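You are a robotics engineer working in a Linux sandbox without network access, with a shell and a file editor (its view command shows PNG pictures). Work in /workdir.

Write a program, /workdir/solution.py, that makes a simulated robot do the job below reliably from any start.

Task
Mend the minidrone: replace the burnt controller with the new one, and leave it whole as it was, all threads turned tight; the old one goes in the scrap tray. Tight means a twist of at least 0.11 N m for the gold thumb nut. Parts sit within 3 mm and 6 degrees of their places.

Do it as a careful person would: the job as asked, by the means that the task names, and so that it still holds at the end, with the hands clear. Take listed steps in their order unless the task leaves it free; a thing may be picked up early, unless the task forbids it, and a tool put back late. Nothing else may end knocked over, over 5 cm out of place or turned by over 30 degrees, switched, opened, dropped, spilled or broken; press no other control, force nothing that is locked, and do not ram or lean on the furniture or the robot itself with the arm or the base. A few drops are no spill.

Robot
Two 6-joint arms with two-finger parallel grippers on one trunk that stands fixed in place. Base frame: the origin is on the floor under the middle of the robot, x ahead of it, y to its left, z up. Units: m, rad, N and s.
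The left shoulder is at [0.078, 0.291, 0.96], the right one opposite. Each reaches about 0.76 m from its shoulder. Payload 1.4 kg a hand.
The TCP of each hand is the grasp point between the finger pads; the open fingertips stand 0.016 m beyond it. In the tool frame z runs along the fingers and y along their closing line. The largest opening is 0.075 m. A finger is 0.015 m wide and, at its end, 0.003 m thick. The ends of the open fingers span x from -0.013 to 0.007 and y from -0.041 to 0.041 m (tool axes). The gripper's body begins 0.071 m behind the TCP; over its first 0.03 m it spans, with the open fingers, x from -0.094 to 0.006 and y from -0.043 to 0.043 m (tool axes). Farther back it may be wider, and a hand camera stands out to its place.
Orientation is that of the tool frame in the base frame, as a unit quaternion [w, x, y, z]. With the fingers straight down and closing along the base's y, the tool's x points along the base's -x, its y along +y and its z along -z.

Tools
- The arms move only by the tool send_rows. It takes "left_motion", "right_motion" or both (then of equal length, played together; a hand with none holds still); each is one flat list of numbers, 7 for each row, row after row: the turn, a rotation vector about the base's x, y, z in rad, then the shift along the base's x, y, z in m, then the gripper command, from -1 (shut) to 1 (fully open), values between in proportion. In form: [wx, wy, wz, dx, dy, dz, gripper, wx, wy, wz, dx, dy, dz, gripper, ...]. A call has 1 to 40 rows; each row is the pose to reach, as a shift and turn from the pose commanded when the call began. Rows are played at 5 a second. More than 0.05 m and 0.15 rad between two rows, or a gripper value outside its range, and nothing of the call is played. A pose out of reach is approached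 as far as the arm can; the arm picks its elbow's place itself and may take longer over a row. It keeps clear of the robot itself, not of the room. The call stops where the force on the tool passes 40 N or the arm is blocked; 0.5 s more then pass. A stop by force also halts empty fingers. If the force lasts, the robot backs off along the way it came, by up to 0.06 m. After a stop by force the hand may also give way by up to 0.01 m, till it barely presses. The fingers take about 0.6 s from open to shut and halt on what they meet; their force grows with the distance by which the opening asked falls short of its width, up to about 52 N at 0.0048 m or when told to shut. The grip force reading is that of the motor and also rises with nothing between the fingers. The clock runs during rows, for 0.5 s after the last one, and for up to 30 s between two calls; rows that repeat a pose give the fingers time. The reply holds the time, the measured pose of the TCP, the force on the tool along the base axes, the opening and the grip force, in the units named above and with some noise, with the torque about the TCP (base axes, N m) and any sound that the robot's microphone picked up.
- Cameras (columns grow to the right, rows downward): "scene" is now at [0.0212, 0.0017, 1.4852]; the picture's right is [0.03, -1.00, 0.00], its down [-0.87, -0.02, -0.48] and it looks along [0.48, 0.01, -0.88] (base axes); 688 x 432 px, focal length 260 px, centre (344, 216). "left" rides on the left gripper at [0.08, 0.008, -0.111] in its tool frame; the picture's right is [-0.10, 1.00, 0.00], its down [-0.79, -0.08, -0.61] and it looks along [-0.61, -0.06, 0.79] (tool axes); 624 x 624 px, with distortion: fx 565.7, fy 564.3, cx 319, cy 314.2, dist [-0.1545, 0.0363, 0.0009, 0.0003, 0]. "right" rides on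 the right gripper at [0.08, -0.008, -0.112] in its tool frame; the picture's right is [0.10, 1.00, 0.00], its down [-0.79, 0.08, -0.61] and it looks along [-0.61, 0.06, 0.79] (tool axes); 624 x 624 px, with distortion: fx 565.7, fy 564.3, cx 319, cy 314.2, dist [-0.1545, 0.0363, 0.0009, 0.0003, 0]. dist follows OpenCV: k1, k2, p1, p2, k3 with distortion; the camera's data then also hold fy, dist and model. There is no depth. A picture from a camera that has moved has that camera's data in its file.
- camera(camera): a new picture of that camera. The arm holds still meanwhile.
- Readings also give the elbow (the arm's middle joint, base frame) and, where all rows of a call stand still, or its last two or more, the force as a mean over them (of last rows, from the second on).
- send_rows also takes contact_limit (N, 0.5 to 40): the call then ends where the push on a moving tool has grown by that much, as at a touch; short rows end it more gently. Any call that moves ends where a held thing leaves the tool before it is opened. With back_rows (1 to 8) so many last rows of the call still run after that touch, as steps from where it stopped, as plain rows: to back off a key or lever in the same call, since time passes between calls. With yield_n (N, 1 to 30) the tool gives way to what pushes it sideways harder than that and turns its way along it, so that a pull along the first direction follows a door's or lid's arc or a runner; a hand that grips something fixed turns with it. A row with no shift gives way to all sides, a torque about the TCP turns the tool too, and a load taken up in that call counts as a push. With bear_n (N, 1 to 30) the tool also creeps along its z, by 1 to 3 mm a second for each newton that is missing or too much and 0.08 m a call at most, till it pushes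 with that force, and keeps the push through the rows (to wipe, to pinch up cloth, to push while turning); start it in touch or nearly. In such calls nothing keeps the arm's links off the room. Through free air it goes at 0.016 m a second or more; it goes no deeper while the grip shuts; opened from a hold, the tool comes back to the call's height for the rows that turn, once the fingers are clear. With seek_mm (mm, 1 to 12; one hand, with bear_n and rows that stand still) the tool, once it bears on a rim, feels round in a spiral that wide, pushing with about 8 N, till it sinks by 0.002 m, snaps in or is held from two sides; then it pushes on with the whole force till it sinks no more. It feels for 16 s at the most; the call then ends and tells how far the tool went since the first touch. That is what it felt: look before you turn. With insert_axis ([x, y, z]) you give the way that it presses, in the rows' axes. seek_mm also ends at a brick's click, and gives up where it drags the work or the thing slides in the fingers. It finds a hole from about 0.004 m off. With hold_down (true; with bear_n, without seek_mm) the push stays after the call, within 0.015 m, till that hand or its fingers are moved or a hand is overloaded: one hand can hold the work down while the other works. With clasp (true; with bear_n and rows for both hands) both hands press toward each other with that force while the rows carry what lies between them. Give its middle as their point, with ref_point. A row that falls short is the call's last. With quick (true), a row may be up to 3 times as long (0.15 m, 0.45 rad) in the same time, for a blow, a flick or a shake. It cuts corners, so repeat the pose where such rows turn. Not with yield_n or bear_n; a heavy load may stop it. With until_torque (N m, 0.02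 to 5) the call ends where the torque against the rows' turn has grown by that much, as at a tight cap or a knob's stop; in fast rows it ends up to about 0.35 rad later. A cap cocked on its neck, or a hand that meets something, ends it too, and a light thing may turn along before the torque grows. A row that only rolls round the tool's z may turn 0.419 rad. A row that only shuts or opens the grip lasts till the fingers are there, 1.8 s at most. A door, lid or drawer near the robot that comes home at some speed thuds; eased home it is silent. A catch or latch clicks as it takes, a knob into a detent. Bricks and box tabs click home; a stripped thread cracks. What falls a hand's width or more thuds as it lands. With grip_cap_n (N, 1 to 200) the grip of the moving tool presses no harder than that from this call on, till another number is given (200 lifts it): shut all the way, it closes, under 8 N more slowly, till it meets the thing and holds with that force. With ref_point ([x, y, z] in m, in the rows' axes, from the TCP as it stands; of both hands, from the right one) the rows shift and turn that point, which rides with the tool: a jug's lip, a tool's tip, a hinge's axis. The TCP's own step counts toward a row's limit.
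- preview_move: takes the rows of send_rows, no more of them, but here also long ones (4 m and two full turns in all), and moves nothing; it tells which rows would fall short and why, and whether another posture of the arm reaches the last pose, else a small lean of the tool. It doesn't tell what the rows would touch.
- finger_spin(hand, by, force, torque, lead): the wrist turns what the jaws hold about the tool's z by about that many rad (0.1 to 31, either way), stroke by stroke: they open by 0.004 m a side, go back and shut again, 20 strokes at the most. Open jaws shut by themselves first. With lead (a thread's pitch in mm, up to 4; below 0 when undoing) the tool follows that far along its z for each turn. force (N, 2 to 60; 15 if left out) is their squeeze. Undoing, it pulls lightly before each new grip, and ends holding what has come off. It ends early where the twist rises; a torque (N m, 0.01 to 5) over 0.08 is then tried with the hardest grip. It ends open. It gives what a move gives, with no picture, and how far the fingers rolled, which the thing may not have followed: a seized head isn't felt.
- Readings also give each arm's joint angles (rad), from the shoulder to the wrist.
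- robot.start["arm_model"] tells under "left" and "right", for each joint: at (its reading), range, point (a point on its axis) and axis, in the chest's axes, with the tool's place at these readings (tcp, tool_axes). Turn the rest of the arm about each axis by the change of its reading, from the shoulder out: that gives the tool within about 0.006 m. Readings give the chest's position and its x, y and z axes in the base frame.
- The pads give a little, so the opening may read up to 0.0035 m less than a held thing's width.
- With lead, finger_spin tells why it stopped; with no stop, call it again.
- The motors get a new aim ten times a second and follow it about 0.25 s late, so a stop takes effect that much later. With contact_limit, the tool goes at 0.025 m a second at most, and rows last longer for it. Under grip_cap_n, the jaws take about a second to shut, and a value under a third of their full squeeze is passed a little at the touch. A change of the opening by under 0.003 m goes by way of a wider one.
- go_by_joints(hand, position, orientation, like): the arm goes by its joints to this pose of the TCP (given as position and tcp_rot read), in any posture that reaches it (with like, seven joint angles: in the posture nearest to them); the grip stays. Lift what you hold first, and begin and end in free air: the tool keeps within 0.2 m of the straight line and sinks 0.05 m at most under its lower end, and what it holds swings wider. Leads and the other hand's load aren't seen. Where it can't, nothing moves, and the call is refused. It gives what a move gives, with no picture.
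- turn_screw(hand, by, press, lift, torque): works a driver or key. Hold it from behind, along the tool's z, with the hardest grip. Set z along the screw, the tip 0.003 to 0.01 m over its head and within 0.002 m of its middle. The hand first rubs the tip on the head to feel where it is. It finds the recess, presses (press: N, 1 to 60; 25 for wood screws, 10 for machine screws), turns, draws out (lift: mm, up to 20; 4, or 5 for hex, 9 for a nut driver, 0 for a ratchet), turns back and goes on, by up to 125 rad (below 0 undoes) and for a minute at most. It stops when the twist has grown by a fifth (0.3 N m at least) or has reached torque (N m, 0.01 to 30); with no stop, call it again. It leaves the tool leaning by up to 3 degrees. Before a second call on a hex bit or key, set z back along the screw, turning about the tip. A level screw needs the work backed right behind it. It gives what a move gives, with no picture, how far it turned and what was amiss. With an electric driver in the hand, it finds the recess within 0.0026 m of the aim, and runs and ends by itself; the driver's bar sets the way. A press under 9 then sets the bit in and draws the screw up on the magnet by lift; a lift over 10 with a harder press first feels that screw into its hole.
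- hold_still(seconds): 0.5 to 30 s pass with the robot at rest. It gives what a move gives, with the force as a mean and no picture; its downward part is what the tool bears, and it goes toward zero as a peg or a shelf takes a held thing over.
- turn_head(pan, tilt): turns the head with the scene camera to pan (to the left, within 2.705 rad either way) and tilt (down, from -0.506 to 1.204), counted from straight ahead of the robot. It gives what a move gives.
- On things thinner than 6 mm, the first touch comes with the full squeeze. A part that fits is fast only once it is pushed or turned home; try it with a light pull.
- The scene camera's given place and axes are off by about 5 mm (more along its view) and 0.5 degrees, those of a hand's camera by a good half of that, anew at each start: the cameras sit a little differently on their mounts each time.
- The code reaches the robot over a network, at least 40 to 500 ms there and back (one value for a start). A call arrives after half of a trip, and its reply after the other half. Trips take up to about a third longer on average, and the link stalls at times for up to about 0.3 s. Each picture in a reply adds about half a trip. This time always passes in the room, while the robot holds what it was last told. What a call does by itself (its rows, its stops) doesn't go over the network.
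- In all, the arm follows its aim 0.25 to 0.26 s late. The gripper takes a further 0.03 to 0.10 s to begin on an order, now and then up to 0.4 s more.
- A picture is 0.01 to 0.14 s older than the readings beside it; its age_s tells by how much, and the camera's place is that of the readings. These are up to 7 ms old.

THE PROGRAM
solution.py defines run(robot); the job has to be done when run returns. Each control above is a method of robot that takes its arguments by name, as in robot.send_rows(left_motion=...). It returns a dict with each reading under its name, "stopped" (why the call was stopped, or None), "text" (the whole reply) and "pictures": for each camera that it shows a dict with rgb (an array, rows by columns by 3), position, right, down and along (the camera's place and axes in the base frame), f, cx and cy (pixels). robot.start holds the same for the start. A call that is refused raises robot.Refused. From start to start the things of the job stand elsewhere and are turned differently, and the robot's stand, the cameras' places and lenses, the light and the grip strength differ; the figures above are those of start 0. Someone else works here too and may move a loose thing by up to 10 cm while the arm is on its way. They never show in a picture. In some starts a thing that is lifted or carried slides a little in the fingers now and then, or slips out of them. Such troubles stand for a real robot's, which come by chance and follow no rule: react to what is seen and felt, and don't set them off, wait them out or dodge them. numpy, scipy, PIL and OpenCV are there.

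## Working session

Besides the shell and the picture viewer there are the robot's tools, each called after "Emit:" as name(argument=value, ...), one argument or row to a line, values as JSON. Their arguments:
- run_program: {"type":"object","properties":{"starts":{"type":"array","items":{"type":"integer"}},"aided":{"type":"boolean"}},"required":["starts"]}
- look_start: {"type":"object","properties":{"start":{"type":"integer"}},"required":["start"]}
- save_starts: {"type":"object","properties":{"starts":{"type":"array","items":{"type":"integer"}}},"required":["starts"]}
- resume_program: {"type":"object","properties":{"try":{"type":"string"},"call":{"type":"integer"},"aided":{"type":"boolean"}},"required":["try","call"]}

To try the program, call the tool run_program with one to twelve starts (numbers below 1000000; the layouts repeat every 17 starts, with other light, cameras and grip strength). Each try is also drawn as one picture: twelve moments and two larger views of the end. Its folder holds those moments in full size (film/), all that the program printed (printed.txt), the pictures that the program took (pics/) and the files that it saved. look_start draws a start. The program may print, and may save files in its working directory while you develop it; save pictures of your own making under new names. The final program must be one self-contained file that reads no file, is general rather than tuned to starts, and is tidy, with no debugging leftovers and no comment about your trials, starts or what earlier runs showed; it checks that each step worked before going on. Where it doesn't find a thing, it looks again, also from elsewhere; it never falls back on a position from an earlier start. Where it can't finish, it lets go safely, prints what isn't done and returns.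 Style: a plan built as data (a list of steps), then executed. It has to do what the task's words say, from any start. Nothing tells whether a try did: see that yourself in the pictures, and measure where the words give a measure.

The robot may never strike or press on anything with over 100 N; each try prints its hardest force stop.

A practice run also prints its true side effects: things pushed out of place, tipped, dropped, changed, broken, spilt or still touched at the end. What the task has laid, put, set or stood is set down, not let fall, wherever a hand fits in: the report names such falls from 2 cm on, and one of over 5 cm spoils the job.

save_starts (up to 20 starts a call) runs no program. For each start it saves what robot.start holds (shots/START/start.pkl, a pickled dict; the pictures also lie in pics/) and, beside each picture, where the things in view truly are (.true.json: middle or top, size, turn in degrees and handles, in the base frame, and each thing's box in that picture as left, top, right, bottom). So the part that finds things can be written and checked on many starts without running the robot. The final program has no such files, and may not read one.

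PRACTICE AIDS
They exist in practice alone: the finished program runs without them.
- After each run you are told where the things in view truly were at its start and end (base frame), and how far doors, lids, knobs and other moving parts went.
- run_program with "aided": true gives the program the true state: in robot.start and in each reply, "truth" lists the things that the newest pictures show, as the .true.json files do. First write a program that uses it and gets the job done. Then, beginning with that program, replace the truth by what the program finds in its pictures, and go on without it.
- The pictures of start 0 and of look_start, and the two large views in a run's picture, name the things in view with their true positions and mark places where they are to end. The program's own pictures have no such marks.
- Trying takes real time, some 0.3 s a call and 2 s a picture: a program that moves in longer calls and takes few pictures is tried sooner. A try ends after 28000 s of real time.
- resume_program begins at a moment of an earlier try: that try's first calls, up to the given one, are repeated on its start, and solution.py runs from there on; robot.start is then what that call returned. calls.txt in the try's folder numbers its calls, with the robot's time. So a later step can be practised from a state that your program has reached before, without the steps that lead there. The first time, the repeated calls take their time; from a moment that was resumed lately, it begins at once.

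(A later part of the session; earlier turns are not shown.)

```bash
cd /workdir && cat src/c_models.py src/d_arm.py
```

```text
# -------------------------------------------------------------------- models
# The drone's frame has its origin on the bench under its middle, and y toward its tail.
# Each loose part has its origin in the middle of its underside.

BENCH = 0.78
STUD_Y = 0.042
PINS = [(x, y) for x in (-.01525, .01525) for y in (-.01525, .01525)]


def mark(outline, height, tint):
    return Prism(outline, height, height, tint)


def jig_model():
    return [Prism(box(.08366, .08366), .0008, .0082, WOOD, spacing=.006),
            Prism(box(.08366, .08366), .0083, .0083, WOOD, spacing=.006)]


def frame_model():
    model = [Prism(box(.015, .0617, .005), .0227, .0265, DARK), Prism(box(.023, .0235), .0227, .0265)]
    model += [Prism(circle(.0015, pin, 6), .027, .049) for pin in PINS]
    for sy in (-1, 1):
        model += [Prism(box(.013, .0044, .002, (0, sy * STUD_Y)), .027, .0505, PINK),
                  Prism(circle(.0025, (0, sy * STUD_Y), 8), .051, .060),
                  Prism(box(.0105, .011, centre=(0, sy * .058)), .026, .046)]
        for sx in (-1, 1):
            motor = np.array([sx, sy]) * .05805
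            turn = rot([0, 0, np.arctan2(sy, sx)])[:2, :2]
            model += [Prism(box(.03, .0054, centre=(.05, 0)) @ turn.T, .0227, .0265, DARK),
                      Prism(circle(.0125, motor, 12), .009, .026),
                      Prism(circle(.0102, motor, 12), .020, .038),
                      Prism(circle(.0105, motor), .03845, .04045, PINK),
                      Prism(circle(.0025, motor, 6), .040, .052)]
    return model


def nut_model():
    return [Prism(circle(.0099), .0073, .019, BRASS), mark(circle(.00277, corners=12), .0191, DARK)]


def canopy_model():
    return [Prism(box(.018, .054, .007), 0, .002, ANY),
            Prism(box(.014, .013), .0051, .0053, PINK),
            Prism(box(.014, .013), .002, .005),
            Prism(box(.008, .008), .004, .020),
            *(mark(circle(.0028, (0, y), 12), .0021, ANY) for y in (-STUD_Y, STUD_Y))]


def eyelets():
    return [mark(circle(radius, pin, 12), .009, tint) for pin in PINS for radius, tint in ((.00345, GOLD), (.00216, DARK))]


def board_model():
    return [Prism(box(.02, .02, .0035), 0, .0085, PURPLE), *eyelets(),
            mark([(0, -.012), (.0091, -.0008), (-.0091, -.0008)], .0086, LIGHT),
            mark(box(.00355, .006, centre=(0, .0052)), .0086, LIGHT)]


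def controller_model():
    return [Prism(box(.0215, .0215, .0038), 0, .0085, GREEN), *eyelets(),
            Prism(box(.011, .003, centre=(0, .0255)), .001, .007)]


def tray_model():
    return [Prism(box(.065, .05, .008), .0005, .028, RED, solid=False, spacing=.005)]


# size: half its extent; hue, patch, height: the coloured patch that gives it away, its half width and its height;
# period: the turn after which it looks the same. A part is gripped across its x, where it has the given width, with
# the fingertips `low` above its underside; it is clear of its pins or studs once lifted by `rise`.
# A square part has a token that tells which way round it lies: a tint, points that have it and points that lack it.
Kind = namedtuple('Kind', 'model size hue patch height period width low rise token', defaults=(0,) * 9)
ARROW = (LIGHT, [(x, -.0025, .0086) for x in (-.0055, .0055)], [(x, .0025, .0086) for x in (-.0055, .0055)])
CAPACITOR_BAND = (GOLD, [(-.0053, y, .007) for y in (.0245, .026, .0275)],
                  [(x, y, .007) for x in (-.0087, -.0019) for y in (.0245, .0275)])
FRAME = Kind(frame_model())
JIG = Kind(jig_model(), (.084, .084), 325, .014, .060, np.pi)
TRAY = Kind(tray_model(), (.065, .05), 2, .055, .02, np.pi)
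NUT = Kind(nut_model(), (.01, .01), 44, .01, .014, 0, .019, .008, .006)
CANOPY = Kind(canopy_model(), (.018, .054), 325, .014, .008, np.pi, .016, .009, .008)
BOARD = Kind(board_model(), (.02, .02), 275, .02, .007, np.pi / 2, .040, .0025, .0135, ARROW)
CONTROLLER = Kind(controller_model(), (.0215, .029), 145, .0215, .007, np.pi / 2, .043, .002, .0225, CAPACITOR_BAND)

# The outline of a finger as its hand's camera sees it: x, y outward from the pad, z in the tool frame.
FINGER_CORNERS = np.array([[-.04515, .00197, -.028], [-.01809, .00015, .00205], [-.00526, .0001, .016],
                           [.00508, .00012, .016], [.00609, .0025, .016], [.00575, .00305, .015],
                           [.00572, .00552, .001], [.00596, .00761, -.0116], [.00615, .0193, -.04]])
FINGER_EDGES = [(0, 1, 16), (1, 2, 8), (2, 3, 4), (3, 4, 3), (5, 6, 8), (6, 7, 6), (7, 8, 12)]
CAMERA_CHIN = [(.097, y, -.098) for y in (-.03, .03)]           # the lowest edge of the camera's housing
# Sections through a finger: z, least x, greatest y.
FINGER_SECTIONS = [(.016, -.0053, .003), (-.012, -.031, .0077), (-.07, -.08, .032)]


def finger_outline(gap):
    points, tangents = [], []
    for side in (1, -1):
        corners = (FINGER_CORNERS + [0, gap / 2, 0]) * [1, side, 1]
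        for a, b, count in FINGER_EDGES:
            edge = corners[b] - corners[a]
            points.append(corners[a] + (np.arange(count)[:, None] + .5) / count * edge)
            tangents.append(np.tile(edge / np.linalg.norm(edge), (count, 1)))
    points = np.concatenate(points)
    return points, np.concatenate(tangents), np.tile(ANY, (len(points), 1))


def hand_bodies(gap):
    """Fingers and palm as convex bodies in the tool frame."""
    hulls = [[[x, y, z] for x in (-.1, .012) for y in (-.1, .1) for z in (-.058, -.1)]]
    for side in (1, -1):
        for pair in zip(FINGER_SECTIONS, FINGER_SECTIONS[1:]):
            hulls.append([[x, side * (gap / 2 + y), z] for z, back, out in pair for x in (back, .006) for y in (0, out)])
    return [ConvexHull(hull).equations - [0, 0, 0, .0007] for hull in hulls]


# ---------------------------------------------------------------------- arms

JOINTS = [0, 1, 3, 4, 5, 6]                                  # the third joint of the readings never moves
FRICTION = np.array([7.5, 28, 15, 16, 16, 15]) * 1e-3        # how far each joint trails its command
DOWNWARD = np.array([1, 1, 1, -1, 1, 1])                     # the ways the joints turn on a last approach
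OFFSET_SPREAD = np.repeat([.03, .008], (6, 3))
WIDE = 0.075
TRAVEL = BENCH + .12                                         # at this height the hand clears the drone
NEAREST = 0.26                                               # nearer than this the hand meets the robot's stand


class Trouble(Exception):
    """A step did not come off."""


def hand_turn(yaw, tilt):
    """Fingers down and leaning by tilt toward yaw, with the camera behind them."""
    return pose(rot([0, 0, yaw]) @ rot([0, -tilt, 0]) @ np.diag([-1., 1, -1]))


def heading_of(T):
    return np.arctan2(-T[1, 0], -T[0, 0])


def up(T, height):
    return shift(z=height) @ T


def raised(T):
    return up(T, max(0, TRAVEL - T[2, 3]))


class Chain:
    """The kinematics of one arm."""

    def __init__(self, start, side):
        model, chest = start['arm_model'][side], np.array(start['chest position'])
        self.axes = np.array(model['axis'])[JOINTS]
        self.axes /= np.linalg.norm(self.axes, axis=1)[:, None]
        self.points = np.array(model['point'])[JOINTS] + chest
        self.rest = np.array(model['at'])[JOINTS]
        self.range = np.array(model['range'])[JOINTS]
        self.tool = pose(rot(rotvec(np.array(model['tool_axes']).T)), model['tcp'] + chest)

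    def forward(self, q):
        """The tool's pose and its Jacobian."""
        T, points, axes = np.eye(4), [], []
        for axis, point, angle in zip(self.axes, self.points, q - self.rest):
            points.append(apply(T, point))
            axes.append(T[:3, :3] @ axis)
            turn = rot(axis * angle)
            T = T @ pose(turn, point - turn @ point)
        T = T @ self.tool
        return T, np.r_[np.cross(axes, T[:3, 3] - points).T, np.transpose(axes)]

    def pose(self, q):
        return self.forward(q)[0]

    def bearing(self, T):
        return np.arctan2(T[1, 3] - self.points[0, 1], T[0, 3] - self.points[0, 0])

    def roll(self, T):
        """How far the hand is turned from the way the arm points."""
        return wrap(heading_of(T) - self.bearing(T))

    def guess(self, T):
        """Rough joint angles for T, with the elbow up."""
        sense = self.axes[0, 2]
        return np.array([sense * self.bearing(T), .6, 1.3, 1, 1.57, -sense * self.roll(T)])

    def solve(self, T, q):
        """The joint angles near q that give T, or None."""
        q = np.array(q, float)
        for _ in range(20):
            at, J = self.forward(q)
            error = difference(T, at)
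            if np.abs(error).max() < 1e-6:
                return q
            step = np.linalg.solve(J.T @ J + 1e-6 * np.eye(6), J.T @ error)
            q += step * min(1, 0.4 / np.abs(step).max())
            if q[2] < .1:
                break
        return None


class Arm:
    """One arm with its hand camera. Poses are true ones: the joint readings put right by the offsets last seen,
    which are an angle for each joint and a shift of the whole arm."""

    def __init__(self, robot, side):
        self.robot, self.side, self.chain = robot, side, Chain(robot.start, side)
        self.offsets, self.bias = np.zeros(9), np.zeros(6)
        self.take(robot.start)
        self.command, self.aim, self.opening = self.q.copy(), self.q.copy(), self.gap
        view = View(robot.start['pictures'][side])
        self.given_mount = inv(self.chain.pose(self.q)) @ view.given
        self.mount, self.finger_views, self.anchors = self.given_mount, [], []
        self.home = shift(.28, np.sign(self.chain.points[0, 1]) * .4, .98) @ hand_turn(0, 0)

    def take(self, reply):
        """Merges the rounded readings of joints and tool into joint angles."""
        q = np.array(reply[self.side + '_joint angles'])[JOINTS]
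        w, *xyz = reply[self.side + '_tcp_rot']
        at, J = self.chain.forward(q)
        error = difference(pose(Rotation.from_quat([*xyz, w]).as_matrix(), reply[self.side + '_position']), at)
        weight = 1 / np.repeat([7e-5, 6e-4], 3)
        self.q = q + np.linalg.lstsq(np.r_[J * weight[:, None], np.eye(6) / 5e-4],
                                     np.r_[error * weight, np.zeros(6)], rcond=None)[0]
        self.gap = reply[self.side + '_finger_gap']
        return reply

    def pose_at(self, q):
        return shift(*self.offsets[6:]) @ self.chain.pose(q + self.offsets[:6])

    @property
    def pose(self):
        return self.pose_at(self.q)

    @property
    def eye(self):
        return self.pose @ self.mount

    def room(self, q):
        """How far these readings are from the joints' limits."""
        return np.minimum(q - self.chain.range[:, 0], self.chain.range[:, 1] - q).min()

    def readings(self, T, near):
        """The joint readings near the given ones at which the tool is at T, or None."""
        q = self.chain.solve(shift(*-self.offsets[6:]) @ T, near + self.offsets[:6])
        return None if q is None else q - self.offsets[:6]

    def reaches(self, T, bend=.55):
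        """Whether the arm works well at T: clear of its stand and its limits, and with its elbow bent."""
        if T[0, 3] < NEAREST or abs(self.chain.roll(T)) > 2.1:
            return False
        q = self.readings(T, self.chain.guess(T))
        return q is not None and q[2] > bend and self.room(q) > (.09 if self.anchors else .18)

    def angles(self, T, near):
        q = self.readings(T, near)
        if q is None or self.room(q) < .02:
            raise Trouble('a pose is out of reach')
        return q

    def play(self, commands, openings=None, **options):
        """Sends joint commands as rows, with the fingers' opening for each."""
        openings = np.broadcast_to(self.opening if openings is None else openings, len(commands))
        most = (.13, .4) if options.get('quick') else (.045, .14)
        rows, last = [], self.command
        for command, opening in zip(commands, openings):
            step = difference(self.chain.pose(command), self.chain.pose(last))
            count = int(max(np.linalg.norm(step[:3]) / most[0], np.linalg.norm(step[3:]) / most[1])) + 1
            rows += [(last + (command - last) * (i + 1) / count, opening) for i in range(count)]
            last = command
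        rows += rows[-1:] * 2 * ('quick' in options)
        for first in range(0, len(rows), 40):
            batch, origin = rows[first:first + 40], self.chain.pose(self.command)
            motion = [float(number) for command, opening in batch for number in
                      (*np.roll(difference(self.chain.pose(command), origin), 3), np.clip(2 * opening / WIDE - 1, -1, 1))]
            reply = self.take(self.robot.send_rows(**{self.side + '_motion': motion}, **options))
            self.command, self.opening = batch[-1]
            if reply['stopped']:
                self.command, self.aim = self.q.copy(), self.q.copy()
                if 'until_torque' not in options:
                    raise Trouble('the arm stopped: %s' % reply['stopped'])
                break
        return reply

    def ahead(self, path):
        """Commands that run ahead of a path of joint angles by what friction takes."""
        lead, last, commands = np.clip(self.command - self.bias - self.aim, -FRICTION, FRICTION), self.aim, []
        for q in path:
            lead = np.clip(lead + 4 * (q - last), -FRICTION, FRICTION)
            commands.append(q + lead + self.bias)
            last = q
        self.aim = last
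        return commands

    def line(self, T, pace, start=None):
        """Joint angles along the straight way to T, slowing toward its end. What is level in the hand stays so."""
        path, chain = [self.aim if start is None else start], self.chain
        here = self.pose_at(path[0])
        turn = chain.bearing(T) + chain.roll(T) - chain.bearing(here) - chain.roll(here)
        way = difference(pose(rot([0, 0, -turn]) @ T[:3, :3], T[:3, 3]), here)
        length = max(np.linalg.norm(way[:3]), .2 * np.hypot(turn, np.linalg.norm(way[3:])))
        for part in np.linspace(0, 1, int(1.5 * length / pace) + 3)[1:] if length > 1e-4 else []:
            part = part * part * (3 - 2 * part)
            path.append(self.angles(moved(moved(here, way * part), np.eye(6)[5] * turn * part), path[-1]))
        return path[1:] or path

    def move(self, T, pace=.004, **options):
        return self.play(self.ahead(self.line(T, pace)), **options)

    def travel(self, T, opening=None):
        """Goes to T over the top of things, taking the offsets seen nearest to there."""
        if self.anchors:
            self.offsets = min(self.anchors[::-1], key=lambda anchor: np.linalg.norm(
                difference(anchor[0], T) * np.repeat([1, .05], 3)))[1]
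        path = self.line(raised(self.pose_at(self.aim)), .03)
        rising = len(path)
        for goal, pace in ((raised(T), .04), (T, .025)):
            path += self.line(goal, pace, path[-1])
        opening = self.opening if opening is None else opening
        self.play(self.ahead(path), [self.opening] * rising + [opening] * (len(path) - rising), quick=True)

    def rest(self):
        if np.abs(difference(self.pose, self.home)[:3]).max() > .04:
            self.travel(self.home)

    def settle(self, T, opening=None, run_up=.02):
        """Comes to rest at T, all joints creeping up to it from the same side."""
        self.aim = self.angles(T, self.aim)
        end = self.aim + self.bias + DOWNWARD * FRICTION
        start = self.aim + self.bias - DOWNWARD * (FRICTION + run_up)
        slack = self.aim + self.bias + DOWNWARD * (FRICTION - run_up - .004)
        self.play([start] * 3 + list(np.linspace(slack, end, int(run_up / .004) + 2)) + [end], opening)
        self.bias += .6 * (self.aim - self.q)

    def grip(self, opening, **options):
        return self.play([self.command] * 3, opening, **options)

    def picture(self):
        return View(self.robot.camera(camera=self.side)['pictures'][self.side])

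    def screens(self):
        return [planes @ self.mount for planes in hand_bodies(self.gap)]

    def calibrate(self, view):
        """Finds where the camera sits on the hand from the outline of the open fingers."""
        self.finger_views.append(view)
        views, C = self.finger_views, inv(self.given_mount)
        outlines = [finger_outline(WIDE)] * len(views)
        x, counts = refine(views, lambda x: [C @ twist(x)] * len(views), lambda poses: outlines,
                           [.003] * 6, (24, 18, 12, 8, 6, 4, 3, 2, 2))
        self.mount = inv(C @ twist(x))
        return counts[:, 0].sum() / counts[:, 1].sum()

    def anchor(self, T):
        """Takes the least offsets that put the tool where it was seen or felt to be."""
        for _ in range(5):
            J = np.c_[self.chain.forward(self.q + self.offsets[:6])[1], np.eye(6)[:, :3]]
            wanted = difference(T, self.pose) + J @ self.offsets
            self.offsets = OFFSET_SPREAD * np.linalg.lstsq(J * OFFSET_SPREAD, wanted, rcond=None)[0]
        self.anchors = [old for old in self.anchors if np.abs(difference(old[0], T)).max() > .03] + [(T, self.offsets)]
```

```bash
cd /workdir && cat src/e_bench.py src/z_dev.py
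```

```text
# ------------------------------------------------------ what is on the bench

# How far a thing may be from where it is thought to be, along and about its own axes.
FIXED = (.005, .005, .005, .012, .012, .012)
LYING = (.005, .005, .005, .012, .012, .06)
STANDING = (.005, .005, 0, 0, 0, 0)
SEATED = (.0004, .0004, 0, 0, 0, .004)
THREADED = (0, 0, .001, 0, 0, 0)
HELD = (.001, .001, .001, .02, .02, .02)
UPRIGHT = (.001, .001, 0, 0, 0, 0)
LOOSE = (.002, .002, .002, .04, .04, .03)

Fit = namedtuple('Fit', 'seen locals counts')


class Thing:
    """Something of a kind, with a pose on its base: another thing, an arm's tool, or the room (None)."""

    def __init__(self, name, kind, base=None, seat=np.eye(4), play=LYING):
        self.name, self.kind = name, kind
        self.base, self.seat, self.local, self.play = base, seat, seat, play
        self.met = self.shown = 0
        self.heading = self.berth = self.stroke = None

    @property
    def pose(self):
        return self.local if self.base is None else self.base.pose @ self.local

    @property
    def root(self):
        """The arm that holds it, or the thing on the bench that carries it."""
        return self if self.base is None else self.base.root if isinstance(self.base, Thing) else self.base

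    @property
    def share(self):
        return self.met / max(self.shown, 1)

    def hand_to(self, base, play):
        """Keeps its place in the room and takes another base."""
        self.local = self.pose if base is None else inv(base.pose) @ self.pose
        self.base, self.play = base, play


def track(view, things, seen, arm=None, span=20):
    """Fits things to a picture. The first stands on the bench, about at `seen` in the camera's frame; the others
    are on it or in the hand."""
    models, screens = [thing.kind.model for thing in things], arm.screens() if arm else []
    priors = [thing.seat if thing.play is SEATED else thing.local for thing in things]

    def places(x):
        placed = {arm: inv(arm.mount)} if arm else {}
        for thing, prior, step in zip(things, priors, x.reshape(-1, 6)):
            placed[thing] = (seen if thing is things[0] else placed[thing.base] @ prior) @ twist(step)
        return [placed[thing] for thing in things]

    def edges(poses):
        return visible_edges(view, models, poses, screens)

    if span:
        poses, wide = places(np.zeros(6 * len(things))), span > 30
        on_bench = [pair for thing, *pair in zip(things, poses, edges(poses)) if thing.root is things[0]]
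        seen = slide(view, *zip(*on_bench), span, np.arange(-2, 3) * .04 if wide else (0,),
                     (.93, 1, 1.07) if wide else (1,)) @ seen
        if things[0].play is not FIXED:
            seen = inv(arm.eye) @ standing(arm.eye, seen)
    x, counts = refine([view] * len(things), places, edges, np.concatenate([thing.play for thing in things]),
                       (4, 3, 2, 2) if not arm else (10, 8, 6, 6, 4, 3, 2, 2) if span > 30 else (10, 6, 4, 3, 2, 2))
    return Fit(places(x)[0], [prior @ twist(step) for prior, step in zip(priors, x.reshape(-1, 6))], counts)


def share_of(things, fit):
    """How much of the outline of things[0] and what it carries lies on edges."""
    met, shown = fit.counts[[thing.root is things[0] for thing in things]].sum(0)
    return met / max(shown, 30)


def recognise(view, things, eye, place, arm=None):
    """The best fit of things[0], with what it carries, near a place and at any yaw."""
    def met(fit):
        return fit.counts[[thing.root is things[0] for thing in things], 0].sum()

    fit = max((track(view, things, inv(eye) @ place @ spin(yaw), arm, 28 if arm else 0)
               for yaw in np.arange(-.01, things[0].kind.period, np.pi / 12)), key=met)
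    return max(fit, track(view, things, inv(eye) @ standing(eye, fit.seen), arm, 0), key=met)


def way_round(view, kind, seen):
    """The quarter turn that puts a square part's token where the picture shows it; None where that is not clear."""
    tint, *spots = kind.token

    def contrast(C):
        with_tint, without = (view.colours(view.pixels(apply(C, points))[None])[0] @ tint for points in spots)
        return (with_tint.mean() - without.mean()) * view.shows(apply(C, spots[1])).all()

    turns = [spin(quarter * np.pi / 2) for quarter in range(4)]
    scores = [max(contrast(seen @ turn @ shift(x)) for x in (-.0008, 0, .0008)) for turn in turns]
    second, best = np.sort(scores)[2:]
    trace('way round', np.round(scores))
    return turns[np.argmax(scores)] if best > max(18, 2 * second) else None


def standing(eye, seen):
    """The pose on the bench of something seen from a camera whose own pose is less sure."""
    P = eye @ seen
    ray = P[:3, 3] - eye[:3, 3]
    return shift(*(P[:3, 3] + ray * (BENCH - P[2, 3]) / ray[2])) @ spin(yaw_of(P))


class BenchMap:
    """Where the bench top is bare, from the head's picture: a grid round the jig, laid along the jig's sides."""

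    CELL, RADIUS = .004, .4

    def __init__(self, view, jig, movable):
        self.origin, cells = jig.pose, grid((0, 0), self.RADIUS, self.CELL)
        self.places = cells @ jig.pose[:2, :2].T + jig.pose[:2, 3]
        colours, plain = view.top_view(view.given, [], self.places, BENCH)
        colours = np.log(cv2.GaussianBlur(colours, (0, 0), .8) + 40)
        steps = cells[:, 0, 0]
        for axis in (0, 1):                                  # a straight edge that runs past the jig is the bench's rim
            slope = maximum_filter1d(np.linalg.norm(np.gradient(colours, axis=axis), axis=-1), 3, axis)
            along = np.percentile(np.compress(np.abs(steps) < .13, slope, 1 - axis), 25, 1 - axis)
            rims = steps[(along > max(.05, 3 * np.median(along))) & (np.abs(steps) > .115)]
            plain &= cells[..., axis] > rims[rims < 0].max(initial=-1) - 1.5 * self.CELL
            plain &= cells[..., axis] < rims[rims > 0].min(initial=1) + 1.5 * self.CELL
        inner = cv2.erode(plain.astype(np.uint8), np.ones((9, 9))) > 0
        colours -= .7 * colours.mean(-1, keepdims=True)      # a shadow changes the brightness alone
        edges = inner & (np.linalg.norm(np.gradient(colours, axis=(0, 1)), axis=(0, 3)) > .045)
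        for thing in [jig] + movable:
            edges &= ~self.covered(thing.kind, thing.pose, .028)
        lines = cv2.connectedComponents(edges.astype(np.uint8))[1]
        edges &= np.bincount(lines.ravel())[lines] > 30
        self.bare = plain & (cv2.morphologyEx(edges.astype(np.uint8), cv2.MORPH_CLOSE, np.ones((9, 9))) == 0)

    def covered(self, kind, P, margin):
        return (np.abs((self.places - P[:2, 3]) @ P[:2, :2]) < np.array(kind.size) + margin).all(-1)

    def clearance(self, free):
        """A function that gives, for sets of points, how far each set is from the nearest cell that is not free."""
        distance = cv2.distanceTransform(np.pad(free, 1).astype(np.uint8), cv2.DIST_L2, 5) * self.CELL

        def least(points):
            local = (np.asarray(points)[..., :2] - self.origin[:2, 3]) @ self.origin[:2, :2]
            cells = np.clip(np.round(local / self.CELL).astype(int) + len(distance) // 2, 0, len(distance) - 1)
            return distance[cells[..., 0], cells[..., 1]].min(-1)
        return least


# ------------------------------------------------------------- dev harness
import pickle, traceback, time, base64, zlib
np.set_printoptions(precision=4, suppress=True, linewidth=200)
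LOG = []; SPY = None; RESUME = None; TEXT = []
def note(kind, **kw):
    LOG.append(dict(kind=kind, **kw))
def mm(x, d=1): return np.round(np.asarray(x) * 1000, d)
def trace(*a):
    TEXT.append('%5.1f n=%d ' % (SPY.t, SPY.n) + ' '.join(str(round(float(x), 3)) if isinstance(x, (float, np.floating)) else str(x) for x in a))
class Stop(BaseException): pass
def trace_stop(job):
    note('step', n=SPY.n, state=snapshot(job)); raise Stop()
def trace_truth(job, *names):
    if SPY.truth: trace('   truth', [(t['name'][:6], mm(np.array(t['centre']) - SPY.origin, 0).tolist(), t['yaw'], t['tilt']) for t in SPY.truth if 'centre' in t and any(n in t['name'] for n in names)])
def trace_look(job, arm, things, fit, before):
    eye = things[0].pose @ inv(fit.seen)
    trace('   look', things[0].name, ' '.join('%s:%d/%d' % (t.name[:3], t.met, t.shown) for t in things), 'jump', mm(difference(eye @ inv(arm.mount), before)[:3]))
    note('look', n=SPY.n, side=arm.side, eye=eye, mount=arm.mount, gap=arm.gap, tag=job.step, q=arm.q, offsets=arm.offsets, poses={t.name: t.pose for t in things}, counts={t.name: (t.met, t.shown) for t in things}, state=snapshot(job), seen=fit.seen)
class Spy:
    def __init__(s, robot):
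        s.r = robot; s.start = robot.start; s.Refused = robot.Refused; s.n = 0; s.truth = robot.start.get('truth'); s.t = 0
    @property
    def origin(s):
        c = [t for t in s.start['truth'] if t['name'] == 'minidrone frame'] or [t for t in s.truth if t['name'] == 'minidrone frame']
        return np.r_[c[0]['centre'][:2], BENCH] if c else np.zeros(3)
    def __getattr__(s, name):
        f = getattr(s.r, name)
        def call(**kw):
            s.n += 1
            o = f(**kw)
            if o.get('truth'): s.truth = o['truth']
            s.t = o.get('time_s', s.t)
            small = {k: v for k, v in o.items() if k != 'pictures'}
            small['pictures'] = {c: {k: v for k, v in p.items() if k != 'rgb'} for c, p in (o.get('pictures') or {}).items()}
            note('call', n=s.n, name=name, kw=kw, o=small)
            if o.get('stopped'): trace('STOPPED', o['stopped'])
            for line in o.get('text', '').split('\n'):
                if 'sound' in line or 'heard' in line: trace('SOUND', line)
            return o
        return call
PLAYS = 'UPRIGHT STANDING FIXED SEATED THREADED LYING HELD LOOSE GRIPPED'.split()
def snapshot(job):
    nm = lambda b: None if b is None else b.side if isinstance(b, Arm) else b.name
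    plain = lambda o, skip: {k: v for k, v in o.__dict__.items() if k not in skip}
    return pickle.loads(pickle.dumps(dict(index=job.index,
        arms={a.side: dict(plain(a, ('robot', 'chain', 'finger_views')), finger_views=[None] * len(a.finger_views)) for a in job.arms},
        things=[dict(plain(t, ('kind',)), stroke=t.stroke and (t.stroke[0].side, *t.stroke[1:]), base=nm(t.base), play=([p for p in PLAYS if globals().get(p) is t.play] or [t.play])[0]) for t in job.things])))
def restore(job, S, bench):
    by = dict(job.named); by.update({a.side: a for a in job.arms}); by[None] = None
    for h, d in S['arms'].items():
        by[h].__dict__.update(d); by[h].finger_views = [None] * 3 if d['finger_views'] else []
    for d in S['things']:
        t = by[d['name']]; t.__dict__.update(d); t.base = by[d['base']]; t.stroke = d['stroke'] and (by[d['stroke'][0]], *d['stroke'][1:]); t.play = globals()[d['play']] if isinstance(d['play'], str) else d['play']
    job.bench = BenchMap.__new__(BenchMap); job.bench.__dict__.update(bench)
def run(robot):
    global SPY
    SPY = spy = Spy(robot); job = None
    try:
        first = 0
        if RESUME:
            st, S, bench, spy.n = pickle.loads(zlib.decompress(base64.b64decode(RESUME)))
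            for p in st['pictures'].values(): p['rgb'] = np.zeros((8, 8, 3))
            spy.start = st
        job = Job(spy)
        if RESUME:
            restore(job, S, bench); first = S['index']
        (globals().get('experiment') or dev_plan)(job, first)
    except Stop:
        pass
    except Exception:
        trace("FAIL", " < ".join("%s:%d" % (f.name, f.lineno) for f in traceback.extract_tb(__import__("sys").exc_info()[2])[:1:-1]), traceback.format_exc().strip().split("\n")[-1])
    finally:
        st = {k: v for k, v in spy.start.items() if k != 'pictures'}
        st['pictures'] = {c: {k: v for k, v in p.items() if k != 'rgb'} for c, p in (spy.start.get('pictures') or {}).items()}
        st['bench'] = job and job.bench and job.bench.__dict__
        pickle.dump((st, LOG), open('log.pkl', 'wb')); open('trace.txt', 'w').write('\n'.join(TEXT) + '\n')
def dev_plan(job, first):
    for job.index in range(first, len(PLAN)):
        action, *names = job.step = PLAN[job.index]
        trace('=====', *job.step); note('step', n=SPY.n, state=snapshot(job))
        getattr(job, action)(*(job.named[name] for name in names))
```

```bash
cd /workdir && sed -n 1,420p src/f_job.py
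```

```text
# ------------------------------------------------------------------- the job

TILTS = (.22, .32, .42, .5)
GRIP_FORCE, NUT_FORCE = 25, 30
LOOSE_RISE = .0042                                           # from here on a nut may come off its stud
PULL = .008                                                  # aimed this much too high, the soft arm pulls lightly


def grasp(kind, yaw, tilt):
    """The tool's pose in a part's frame."""
    height = kind.low + .004 * np.cos(tilt) + .007 * np.sin(tilt)
    return shift(z=height) @ hand_turn(yaw, tilt) @ shift(.0015, 0, -.012)


def gape(kind):
    return kind.width + .015


def footprint(kind):
    """Points that a part covers on the bench."""
    return np.c_[grid((0, 0), 1, .5).reshape(-1, 2) * kind.size, np.zeros(25)]


def fingerprint(kind, G):
    """Points that the open fingertips cover in the grasp G."""
    return apply(G, [[x, side * (gape(kind) / 2 + .003), .016] for x in (-.007, .007) for side in (-1, 1)])


class Job:
    def __init__(self, robot):
        self.robot = robot
        self.arms = [Arm(robot, side) for side in ('right', 'left')]
        self.jig = Thing('jig', JIG, play=FIXED)
        self.frame = Thing('frame', FRAME, self.jig, play=SEATED)
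        self.tray = Thing('scrap tray', TRAY)
        self.things = [self.jig, self.frame, self.tray, Thing('new controller', CONTROLLER, None, shift(z=.0265)),
                       Thing('burnt controller', CONTROLLER, self.frame, shift(z=.0265), SEATED),
                       Thing('flight board', BOARD, self.frame, shift(z=.0355), SEATED),
                       Thing('canopy', CANOPY, self.frame, shift(z=.052), SEATED),
                       Thing('first nut', NUT, self.frame, shift(0, -STUD_Y, .054), THREADED),
                       Thing('second nut', NUT, self.frame, shift(0, STUD_Y, .054), THREADED)]
        self.named = {thing.name: thing for thing in self.things}
        self.bench = None

    # ---- seeing

    def family(self, root, arm=None):
        """A thing on the bench with what it carries, and what the arm holds."""
        return [root] + [thing for thing in self.things if thing is not root and thing.root in (root, arm)]

    def accept(self, arm, things, fit):
        """Takes over what a fit tells about the things and about the arm."""
        for thing, local, count in zip(things, fit.locals, fit.counts):
            thing.met, thing.shown = count
            if thing.share > .2 and thing is not things[0]:
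                thing.local = local
        if things[0] is not self.jig:
            things[0].local = level(arm.eye @ fit.seen, BENCH)
        before = arm.pose
        arm.anchor(things[0].pose @ inv(arm.mount @ fit.seen))
        trace_look(self, arm, things, fit, before)

    def picture(self, arm):
        view = arm.picture()
        if arm.gap > WIDE - .001 and len(arm.finger_views) < 3:
            arm.calibrate(view)
        return view

    def look(self, arm, root, span=20):
        """Measures where the hand is with respect to a thing on the bench."""
        view, things = self.picture(arm), self.family(root, arm)
        for span in sorted({span, 90}):
            fit = track(view, things, inv(arm.eye) @ root.pose, arm, span)
            if share_of(things, fit) > .45:
                self.accept(arm, things, fit)
                return view
            trace('weak look', span, fit.counts)
        raise Trouble('the %s is not where it was' % root.name)

    def places_like(self, thing, view, eye, screens, centre, radius):
        """Places in a picture that have the thing's colour and are not taken by its twin or by the drone."""
        taken = [(other.pose[:2, 3], other.kind.size[0] * 1.2) for other in self.things if other is not thing
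                 and (other.kind is thing.kind or other is self.jig) and not isinstance(other.root, Arm)]
        return [place for place in patches(view, eye, screens, thing.kind, centre, radius)
                if all(np.abs(place[:2, 3] - middle).max() > half for middle, half in taken)]

    def glance(self, thing, view):
        """Sets the thing where the head's picture shows it, and tells whether it does so clearly."""
        guesses = []
        for place in self.places_like(thing, view, view.given, [], np.array([.5, 0]), .45):
            fit = recognise(view, self.family(thing), view.given, place)
            guesses.append(place)
            if share_of(self.family(thing), fit) > .5:
                thing.local = standing(view.given, fit.seen)
                return True
        thing.local = guesses[0] if guesses else thing.local
        return False

    def overview(self, pan=0., tilt=1.):
        for arm in self.arms:
            arm.rest()
        self.robot.turn_head(pan=pan, tilt=tilt)
        return View(self.robot.camera(camera='scene')['pictures']['scene'])

    def viewpoint(self, place, arms, heading=None, aside=0):
        """An arm and a pose from which its camera looks at a place."""
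        for tilt in (.2, .35, .5):
            for arm in arms:
                bearing = arm.chain.bearing(place)
                for yaw in [heading] * (heading is not None) + [bearing + turn for turn in (0, .8, -.8, 1.5, -1.5)]:
                    T = shift(*place[:2, 3], TRAVEL + .01) @ spin(yaw + aside) @ shift(-.01 - .2 * tilt) @ hand_turn(0, tilt)
                    if arm.reaches(T):
                        return arm, T
        return None, None

    def haunts(self, thing):
        """Where to look for a thing: where it was last, then round about, then wherever the head sees its colour."""
        last = thing.pose
        yield last
        yield from (shift(.08 * np.cos(angle), .08 * np.sin(angle)) @ last for angle in np.arange(4) * np.pi / 2)
        view = self.overview()
        yield from self.places_like(thing, view, view.given, [], last[:2, 3], .4)

    def spot(self, arm, thing, place):
        """Takes a picture and finds the thing in it. Else gives the place, if any, that is worth a closer look."""
        view, things, period = self.picture(arm), self.family(thing, arm), thing.kind.period
        spots = self.places_like(thing, view, arm.eye, arm.screens(), place[:2, 3], .15)
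        for spot in [None] + spots:
            if spot is None:
                fit = track(view, things, inv(arm.eye) @ thing.pose, arm, 130 if thing is self.jig else 60)
            else:
                fit = recognise(view, things, arm.eye, spot @ spin(yaw_of(thing.pose)), arm)
            share = share_of(things, fit)
            turned = wrap(yaw_of(thing.pose) - yaw_of(arm.eye @ fit.seen))
            turn = spin(np.round(turned / period) * period if period else turned)
            trace('find', thing.name, spot is not None and mm(spot[:2, 3] - place[:2, 3]), round(share, 2), round(turned, 2))
            if share > .5 and thing.kind.token:
                turn = way_round(view, thing.kind, fit.seen)
            if share > .5 and turn is not None:
                return self.accept(arm, things, fit._replace(seen=fit.seen @ turn)) or True, None
        return False, spots[0] if spots else None

    def find(self, thing, arms=None):
        """Finds a thing on the bench with a hand's camera."""
        for place in self.haunts(thing):
            for turn in (0, .7, -.7):
                near = sorted(self.arms, key=lambda arm: np.linalg.norm(arm.pose[:2, 3] - place[:2, 3]))
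                arm, T = self.viewpoint(place, arms or near, thing.heading, turn)
                if arm is None:
                    break
                if thing is not self.jig:
                    self.meet(arm)
                self.go(arm, T, None if self.held(arm) else WIDE)
                found, place = self.spot(arm, thing, place)
                if found:
                    return arm
                if place is None:
                    break
        raise Trouble('the %s is not to be seen' % thing.name)

    # ---- choosing

    def held(self, arm):
        return next((thing for thing in self.things if thing.base is arm), None)

    def clearance(self, part):
        """A function that gives how far points are from the bench's edge and from all things but the part."""
        free = self.bench.bare.copy()
        for thing in self.things:
            for P in [thing.pose] * (thing.base is None) + [thing.berth]:
                if P is not None and thing is not part:
                    free &= ~self.bench.covered(thing.kind, P, .008 if thing.kind.width else .002)
        return self.bench.clearance(free)

    def bare_places(self, part):
        """Poses on the bench with room for the part and the fingers, the handiest first."""
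        least, here, found = self.clearance(part), part.pose, []
        points = np.r_[footprint(part.kind), fingerprint(part.kind, grasp(part.kind, np.pi / 2, 0))]
        places = self.bench.places[::2, ::2].reshape(-1, 2)
        away = np.linalg.norm(places - (here[:2, 3] + self.jig.pose[:2, 3]) / 2, axis=1)
        for yaw in yaw_of(self.jig.pose) + np.arange(8) * np.pi / 4:
            room = least(places[:, None] + apply(spin(yaw), points)[:, :2])
            cost = away + .025 * abs(wrap(yaw - yaw_of(here))) + 600 * np.maximum(.022 - room, 0) ** 2
            found += [(cost[i], *places[i], yaw) for i in np.nonzero((room > .005) & (away < .3))[0]]
        return [shift(x, y, BENCH) @ spin(yaw) for _, x, y, yaw in sorted(found)]

    def yaws(self, part):
        return np.arange(8) * np.pi / 4 if part.kind is NUT else (np.pi / 2, -np.pi / 2)

    def works(self, arm, T):
        """Whether the arm gets to T from above, with its camera clear of the drone."""
        camera = apply(inv(self.jig.pose) @ T, CAMERA_CHIN)
        top = .073 if any(thing.kind is NUT and thing.base is self.frame for thing in self.things) else .060
        clear = (np.abs(camera[:, :2]).max(1) > .085) | (camera[:, 2] > top + .007)
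        return clear.all() and arm.reaches(T) and arm.reaches(raised(T), .4)

    def grasps(self, part, P, arms=None, tilts=TILTS):
        """The arms and grasps that can take the part at P, the best first."""
        least, found = self.clearance(part), []
        for arm in arms or self.arms:
            for tilt in tilts:
                for yaw in self.yaws(part):
                    G = grasp(part.kind, yaw, tilt)
                    cramped = max(0, .01 - least(apply(P, fingerprint(part.kind, G)))) if P[2, 3] < BENCH + .005 else 0
                    if self.works(arm, P @ G):
                        away = np.linalg.norm(arm.chain.points[0, :2] - P[:2, 3])
                        found.append((tilt + 100 * cramped + .05 * abs(arm.chain.roll(P @ G)) + away, arm, G))
        return [entry[1:] for entry in sorted(found, key=lambda entry: entry[0])]

    def route(self, part, P, goals, *means):
        """An arm, a grasp and a goal such that the part gets there from P in one go."""
        for arm, G in self.grasps(part, P, *means):
            for goal in goals:
                if self.works(arm, goal @ G):
                    return arm, G, goal
        return None

    def detour(self, part, goals, *means):
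        """The route to a place on the bench from which the part gets to one of the goals in one go."""
        begins = self.grasps(part, part.pose)
        ends = [end for goal in goals[:8] for end in self.grasps(part, goal, *means)]
        for place in self.bare_places(part):
            if any(self.works(arm, place @ G) for arm, G in ends):
                for arm, G in begins:
                    if self.works(arm, place @ G):
                        return arm, G, place
        return None

    def stroke(self, nut):
        """The arm, its tilt, and the least and greatest yaw of the longest turn that it can give a nut on its stud."""
        P, best = level(self.frame.pose @ nut.seat, BENCH + nut.seat[2, 3]), (0,)
        for arm in self.arms:
            turns = arm.chain.bearing(P) - yaw_of(P) + np.arange(-18, 19) * .1
            for tilt in (.26, .34, .42, .5):
                good = turns[[self.works(arm, P @ grasp(NUT, yaw, tilt)) for yaw in turns]]
                for run in np.split(good, np.nonzero(np.diff(good) > .15)[0] + 1) if len(good) else []:
                    worth = np.ptp(run) - 2 * tilt - np.linalg.norm(arm.chain.points[0, :2] - P[:2, 3]) + 2
                    best = max(best, (worth, arm, tilt, run[0], run[-1]), key=lambda entry: entry[0])
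        if not best[0]:
            raise Trouble('no arm can turn the %s' % nut.name)
        trace('stroke', best[1].side, np.round(best[2:], 2))
        return best[1:]

    # ---- handling

    def go(self, arm, T, opening=None):
        for other in self.arms:
            if other is not arm:
                other.rest()
        arm.travel(T, opening)

    def servo(self, arm, root, goal, tolerance, opening=None, tries=5):
        """Comes to rest at goal(), which is measured anew with each look."""
        for _ in range(tries):
            arm.settle(goal(), opening)
            self.look(arm, root)
            miss = difference(arm.pose, goal())
            trace('servo', mm(miss))
            if np.linalg.norm(miss * [1, 1, .5, .02, .02, .03]) < tolerance:
                return

    def straddle(self, arm, part, G):
        """Brings the open fingers to both sides of a part, to the grasp G."""
        root, start = part.root, yaw_of(part.pose)

        def goal():
            P = part.pose
            return P @ spin(0 if part.kind.period else start - yaw_of(P)) @ G

        self.meet(arm)
        clear = max(piece.top for piece in part.kind.model) - part.kind.low + (.003 if root is self.jig else .007)
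        self.go(arm, up(goal(), clear + .03), WIDE)
        self.look(arm, root, 60)
        self.servo(arm, root, lambda: up(goal(), clear), .0018, gape(part.kind))
        if part.play is STANDING:                            # a nut's size does not tell how far down it is
            self.touch(arm, up(goal(), -part.kind.low))
            arm.move(up(goal(), .002))
        arm.move(goal())
        for _ in range(4):
            self.look(arm, root)
            miss = difference(arm.pose, goal())
            trace('straddle', mm(miss))
            if np.linalg.norm(miss[:2]) < .0025 and abs(miss[2]) < .0013:
                return
            arm.settle(goal(), run_up=.004)
        raise Trouble('the fingers do not get round the %s' % part.name)

    def close(self, arm, part):
        """Shuts the fingers on a part, which centres it between them."""
        local = inv(arm.pose) @ part.pose
        arm.grip(0., grip_cap_n=NUT_FORCE if part.kind is NUT else GRIP_FORCE)
        trace('gap', arm.gap)
        if not -.003 < arm.gap - part.kind.width < .0015:
            raise Trouble('the fingers have not got the %s' % part.name)
        local[1, 3] = 0
        if part.kind is NUT:
            local = local @ spin(heading_of(inv(local)) - np.pi / 2)
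        part.base, part.local, part.play = arm, local, UPRIGHT if part.kind is NUT else HELD

    def pick(self, arm, part, G):
        root = part.root
        self.straddle(arm, part, G)
        self.close(arm, part)
        arm.move(up(arm.pose, part.kind.rise + .008 if root is self.jig else .015))
        if root is self.jig:
            self.look(arm, root)

    def fetch(self, part, goals, *means):
        """Takes a part so that the hand can bring it to one of goals(), by way of the bench if need be."""
        for _ in range(4):
            if isinstance(part.base, Arm):
                for goal in goals():
                    if self.works(part.base, goal @ inv(part.local)):
                        return goal
                self.put_aside(part)
            if part.base is None:
                self.find(part)
            choices = goals()
            way = self.route(part, part.pose, choices, *means) or self.detour(part, choices, *means)
            if not way:
                raise Trouble('no arm can move the %s' % part.name)
            arm, G, goal = way
            trace('route', part.name, arm.side, mm((inv(self.jig.pose) @ goal)[:3, 3], 0), round(yaw_of(goal), 2), round(heading_of(part.pose @ G), 2))
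            self.pick(arm, part, G)
            if any(goal is choice for choice in choices):
                return goal
            self.set_down(part, goal)
        raise Trouble('the %s does not get into a hand' % part.name)

    def put_aside(self, part):
        arm = part.base
        for place in self.bare_places(part):
            if self.works(arm, place @ inv(part.local)):
                return self.set_down(part, place)
        raise Trouble('there is no room for the %s' % part.name)

    def press(self, arm, goal, depths):
        """Lowers the hand toward goal and beyond, until something bears it. Gives how far above goal that is."""
        trail = arm.pose[2, 3] - arm.pose_at(arm.aim)[2, 3]
        for depth in depths:
            arm.move(up(goal, -depth))
            height = arm.pose[2, 3] - goal[2, 3]
            trace('press', mm(depth), mm(height), mm(trail))
            if height + depth - trail > .003:
                arm.move(arm.pose)
                return height
        raise Trouble('nothing is felt under the hand')

    def touch(self, arm, goal):
        """Feels for the bench, which the hand or its load meets at goal."""
        self.press(arm, goal, np.arange(-.008, .02, .005))
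        arm.anchor(up(arm.pose, goal[2, 3] - arm.pose[2, 3]))

    def let_go(self, part, base, play):
        arm = part.base
        arm.grip(gape(part.kind))
        part.heading = heading_of(arm.pose)
        part.hand_to(base, play)
        arm.move(up(arm.pose, .03), .008)
        return arm

    def set_down(self, part, place):
        arm, goal = part.base, place @ inv(part.local)
        trace('set down', part.name, mm((inv(self.jig.pose) @ place)[:2, 3], 0), round(yaw_of(place), 2), 'room', mm(self.clearance(part)(apply(place, footprint(part.kind))), 0))
        self.go(arm, up(goal, .02))
        self.touch(arm, goal)
        self.let_go(part, None, STANDING if part.kind is NUT else LYING)
        part.local, part.berth = level(part.local, BENCH), None
        self.look(arm, part, 60)

    def sweep(self, arm, P, start, end, tilt, step=.38):
        """Commands that turn the hand about a nut at P."""
        count = int(abs(end - start) / step) + 3
        speeds = np.minimum(1, .4 * np.minimum(np.arange(count) + 1, count - np.arange(count)))
        path = [arm.aim]
        for yaw in start + (end - start) * np.cumsum(speeds) / speeds.sum():
            path.append(arm.angles(P @ grasp(NUT, yaw, tilt), path[-1]))
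        return arm.ahead(path[1:])

    def wind(self, arm, nut, start, end, tilt):
        """One stroke: shuts the fingers, turns, opens them and turns back."""
        P, here = level(nut.pose, nut.pose[2, 3]), arm.command
        arm.bias += .5 * (arm.aim - arm.q)
        there, back = self.sweep(arm, P, start, end, tilt), self.sweep(arm, P, end, start, tilt)
        arm.play([here] + there + [there[-1]] * 2 + back, [0.] * (len(there) + 2) + [gape(NUT)] * (len(back) + 1),
                 quick=True, grip_cap_n=NUT_FORCE)
        self.look(arm, self.jig)
        trace('wind', mm(self.rise(nut), 2), mm(difference(arm.pose, nut.pose @ grasp(NUT, start, tilt))[:3]))

    def rise(self, part):
        return (inv(self.frame.pose @ part.seat) @ part.pose)[2, 3]

    def turn_back(self, arm, P, start, end, tilt):
        arm.play([arm.command] + self.sweep(arm, P, start, end, tilt), gape(NUT), quick=True)
        self.look(arm, self.jig)

    # ---- the steps of the plan

    def survey(self):
        for pan, tilt in ((0., 1.), (.4, .9), (-.4, .9)):
            view = self.overview(pan, tilt)
            if self.glance(self.jig, view):
                break
        else:
            raise Trouble('the drone is not to be seen')
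        loose = [self.tray, self.named['new controller']]
        for thing in loose:
            thing.local = self.jig.pose
            self.glance(thing, view)
        self.bench = BenchMap(view, self.jig, loose)

    def meet(self, arm):
        """Lets an arm see the drone from above before it first goes near it."""
        if not arm.anchors:
            self.find(self.jig, [arm])

    def make_room(self, part):
        """Keeps a place on the bench for a part, so that those set aside earlier do not take it."""
```

```bash
cd /workdir && sed -n '421,$p' src/f_job.py
```

```text
        if part.base is None:
            way = self.detour(part, [self.frame.pose @ part.seat])
        else:
            way = self.route(part, part.pose, self.bare_places(part))
        part.berth = way and way[2]

    def unscrew(self, nut):
        if nut.base is not self.frame:
            return
        arm, tilt, start, end = nut.stroke = self.stroke(nut)
        self.straddle(arm, nut, grasp(NUT, start, tilt))
        for _ in range(int(60 / (end - start))):
            if self.rise(nut) < LOOSE_RISE:
                self.wind(arm, nut, start, end, tilt)
                continue
            P, threaded = level(nut.pose, nut.pose[2, 3]), nut.local
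            self.close(arm, nut)
            try:
                lift = arm.ahead(arm.line(up(P @ grasp(NUT, start, tilt), PULL), .004))
                arm.play(lift + self.sweep(arm, up(P, PULL), start, end, tilt), quick=True)
                self.frame.play = LOOSE
                self.look(arm, self.jig)
            finally:
                self.frame.play = SEATED
                free = self.rise(nut) > NUT.rise + .0008
                trace('pulled', mm(self.rise(nut)), mm(self.frame.local[:3, 3]))
                if not free:
                    nut.base, nut.local, nut.play = self.frame, threaded, THREADED
            if free:
                return arm.move(up(arm.pose, .012))
            arm.move(P @ grasp(NUT, end, tilt))
            self.turn_back(arm, P, end, start, tilt)
        raise Trouble('the %s does not come off' % nut.name)

    def set_aside(self, part):
        if part.base is not None:
            self.set_down(part, self.fetch(part, lambda: self.bare_places(part)))

    def read_arrow(self, board):
        """The flight board's arrow tells which way round the boards sit in the frame."""
        arms = sorted(self.arms, key=lambda arm: -np.linalg.norm(arm.pose[:2, 3] - arm.home[:2, 3]))
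        for aside in (0, .7, -.7):
            arm, T = self.viewpoint(board.pose, arms, heading_of(arms[0].pose), aside)
            self.go(arm, T, WIDE)
            view = self.look(arm, self.jig, 60)
            turn = way_round(view, BOARD, inv(arm.eye) @ board.pose)
            if turn is not None:
                board.local = board.seat = board.seat @ turn
                old, new = self.named['burnt controller'], self.named['new controller']
                old.local = old.seat = new.seat = level(board.seat, old.seat[2, 3])
                return
        raise Trouble('the arrow on the %s is not to be seen' % board.name)

    def scrap(self, part):
        if not isinstance(part.base, Arm):
            self.find(self.tray)
        goal = self.fetch(part, lambda: [self.tray.pose @ shift(z=.004) @ spin(turn * np.pi / 4) for turn in (2, 6, 0, 4, 1, 3, 5, 7)])
        arm, inside = part.base, inv(self.tray.pose) @ goal
        self.go(arm, up(goal @ inv(part.local), .07))
        self.look(arm, self.tray, 90)
        goal = self.tray.pose @ inside @ inv(part.local)
        arm.move(up(goal, .015), .012)
        self.press(arm, goal, (-.003, .002, .007, .012))
        self.let_go(part, self.tray, LOOSE)
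        self.look(arm, self.tray, 60)
        trace('in the tray', mm(part.local[:3, 3]), part.share)

    def offer(self, part):
        """Lowers a held part over its pins or studs. Gives how far above its seat it has come to rest."""
        arm = part.base

        def goal():
            return self.frame.pose @ part.seat @ inv(part.local)

        self.go(arm, up(goal(), part.kind.rise + .025))
        self.look(arm, self.jig, 60)
        self.servo(arm, self.jig, lambda: up(goal(), part.kind.rise + .003), .0007, tries=6)
        deepest = .0048 if part.kind is NUT else 0
        self.press(arm, up(goal(), deepest), [-height for height in np.arange(part.kind.rise - deepest - .005, -.012, -.005)])
        self.look(arm, self.jig)
        trace('offered', mm((inv(self.frame.pose @ part.seat) @ part.pose)[:3, 3]))
        return self.rise(part)

    def fit(self, part):
        self.fetch(part, lambda: [self.frame.pose @ part.seat])
        for _ in range(4):
            if self.offer(part) < .0015:
                arm = self.let_go(part, self.frame, LOOSE)
                self.look(arm, self.jig)
                trace('seated', mm(difference(part.local, part.seat)))
                part.play = SEATED
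                return
            part.base.move(up(part.base.pose, part.kind.rise + .008 - self.rise(part)))
        raise Trouble('the %s does not go home' % part.name)

    def screw_on(self, nut):
        arm, tilt, end, start = nut.stroke
        if nut.base is None:
            self.fetch(nut, lambda: [self.frame.pose @ nut.seat @ spin(start - yaw) for yaw in self.yaws(nut)], [arm], [tilt])
        nut.local = nut.local @ spin(heading_of(inv(nut.local)) - start)
        self.offer(nut)
        trace_stop(self)

    def withdraw(self):
        for arm in self.arms:
            arm.rest()


PLAN = [('survey',), ('make_room', 'new controller'), ('make_room', 'canopy'), ('make_room', 'flight board'),
        ('unscrew', 'first nut'), ('set_aside', 'first nut'),
        ('unscrew', 'second nut'), ('set_aside', 'second nut'),
        ('set_aside', 'canopy'),
        ('read_arrow', 'flight board'), ('set_aside', 'flight board'),
        ('scrap', 'burnt controller'),
        ('fit', 'new controller'), ('fit', 'flight board'), ('fit', 'canopy'),
        ('screw_on', 'first nut'), ('screw_on', 'second nut'),
        ('withdraw',)]
```

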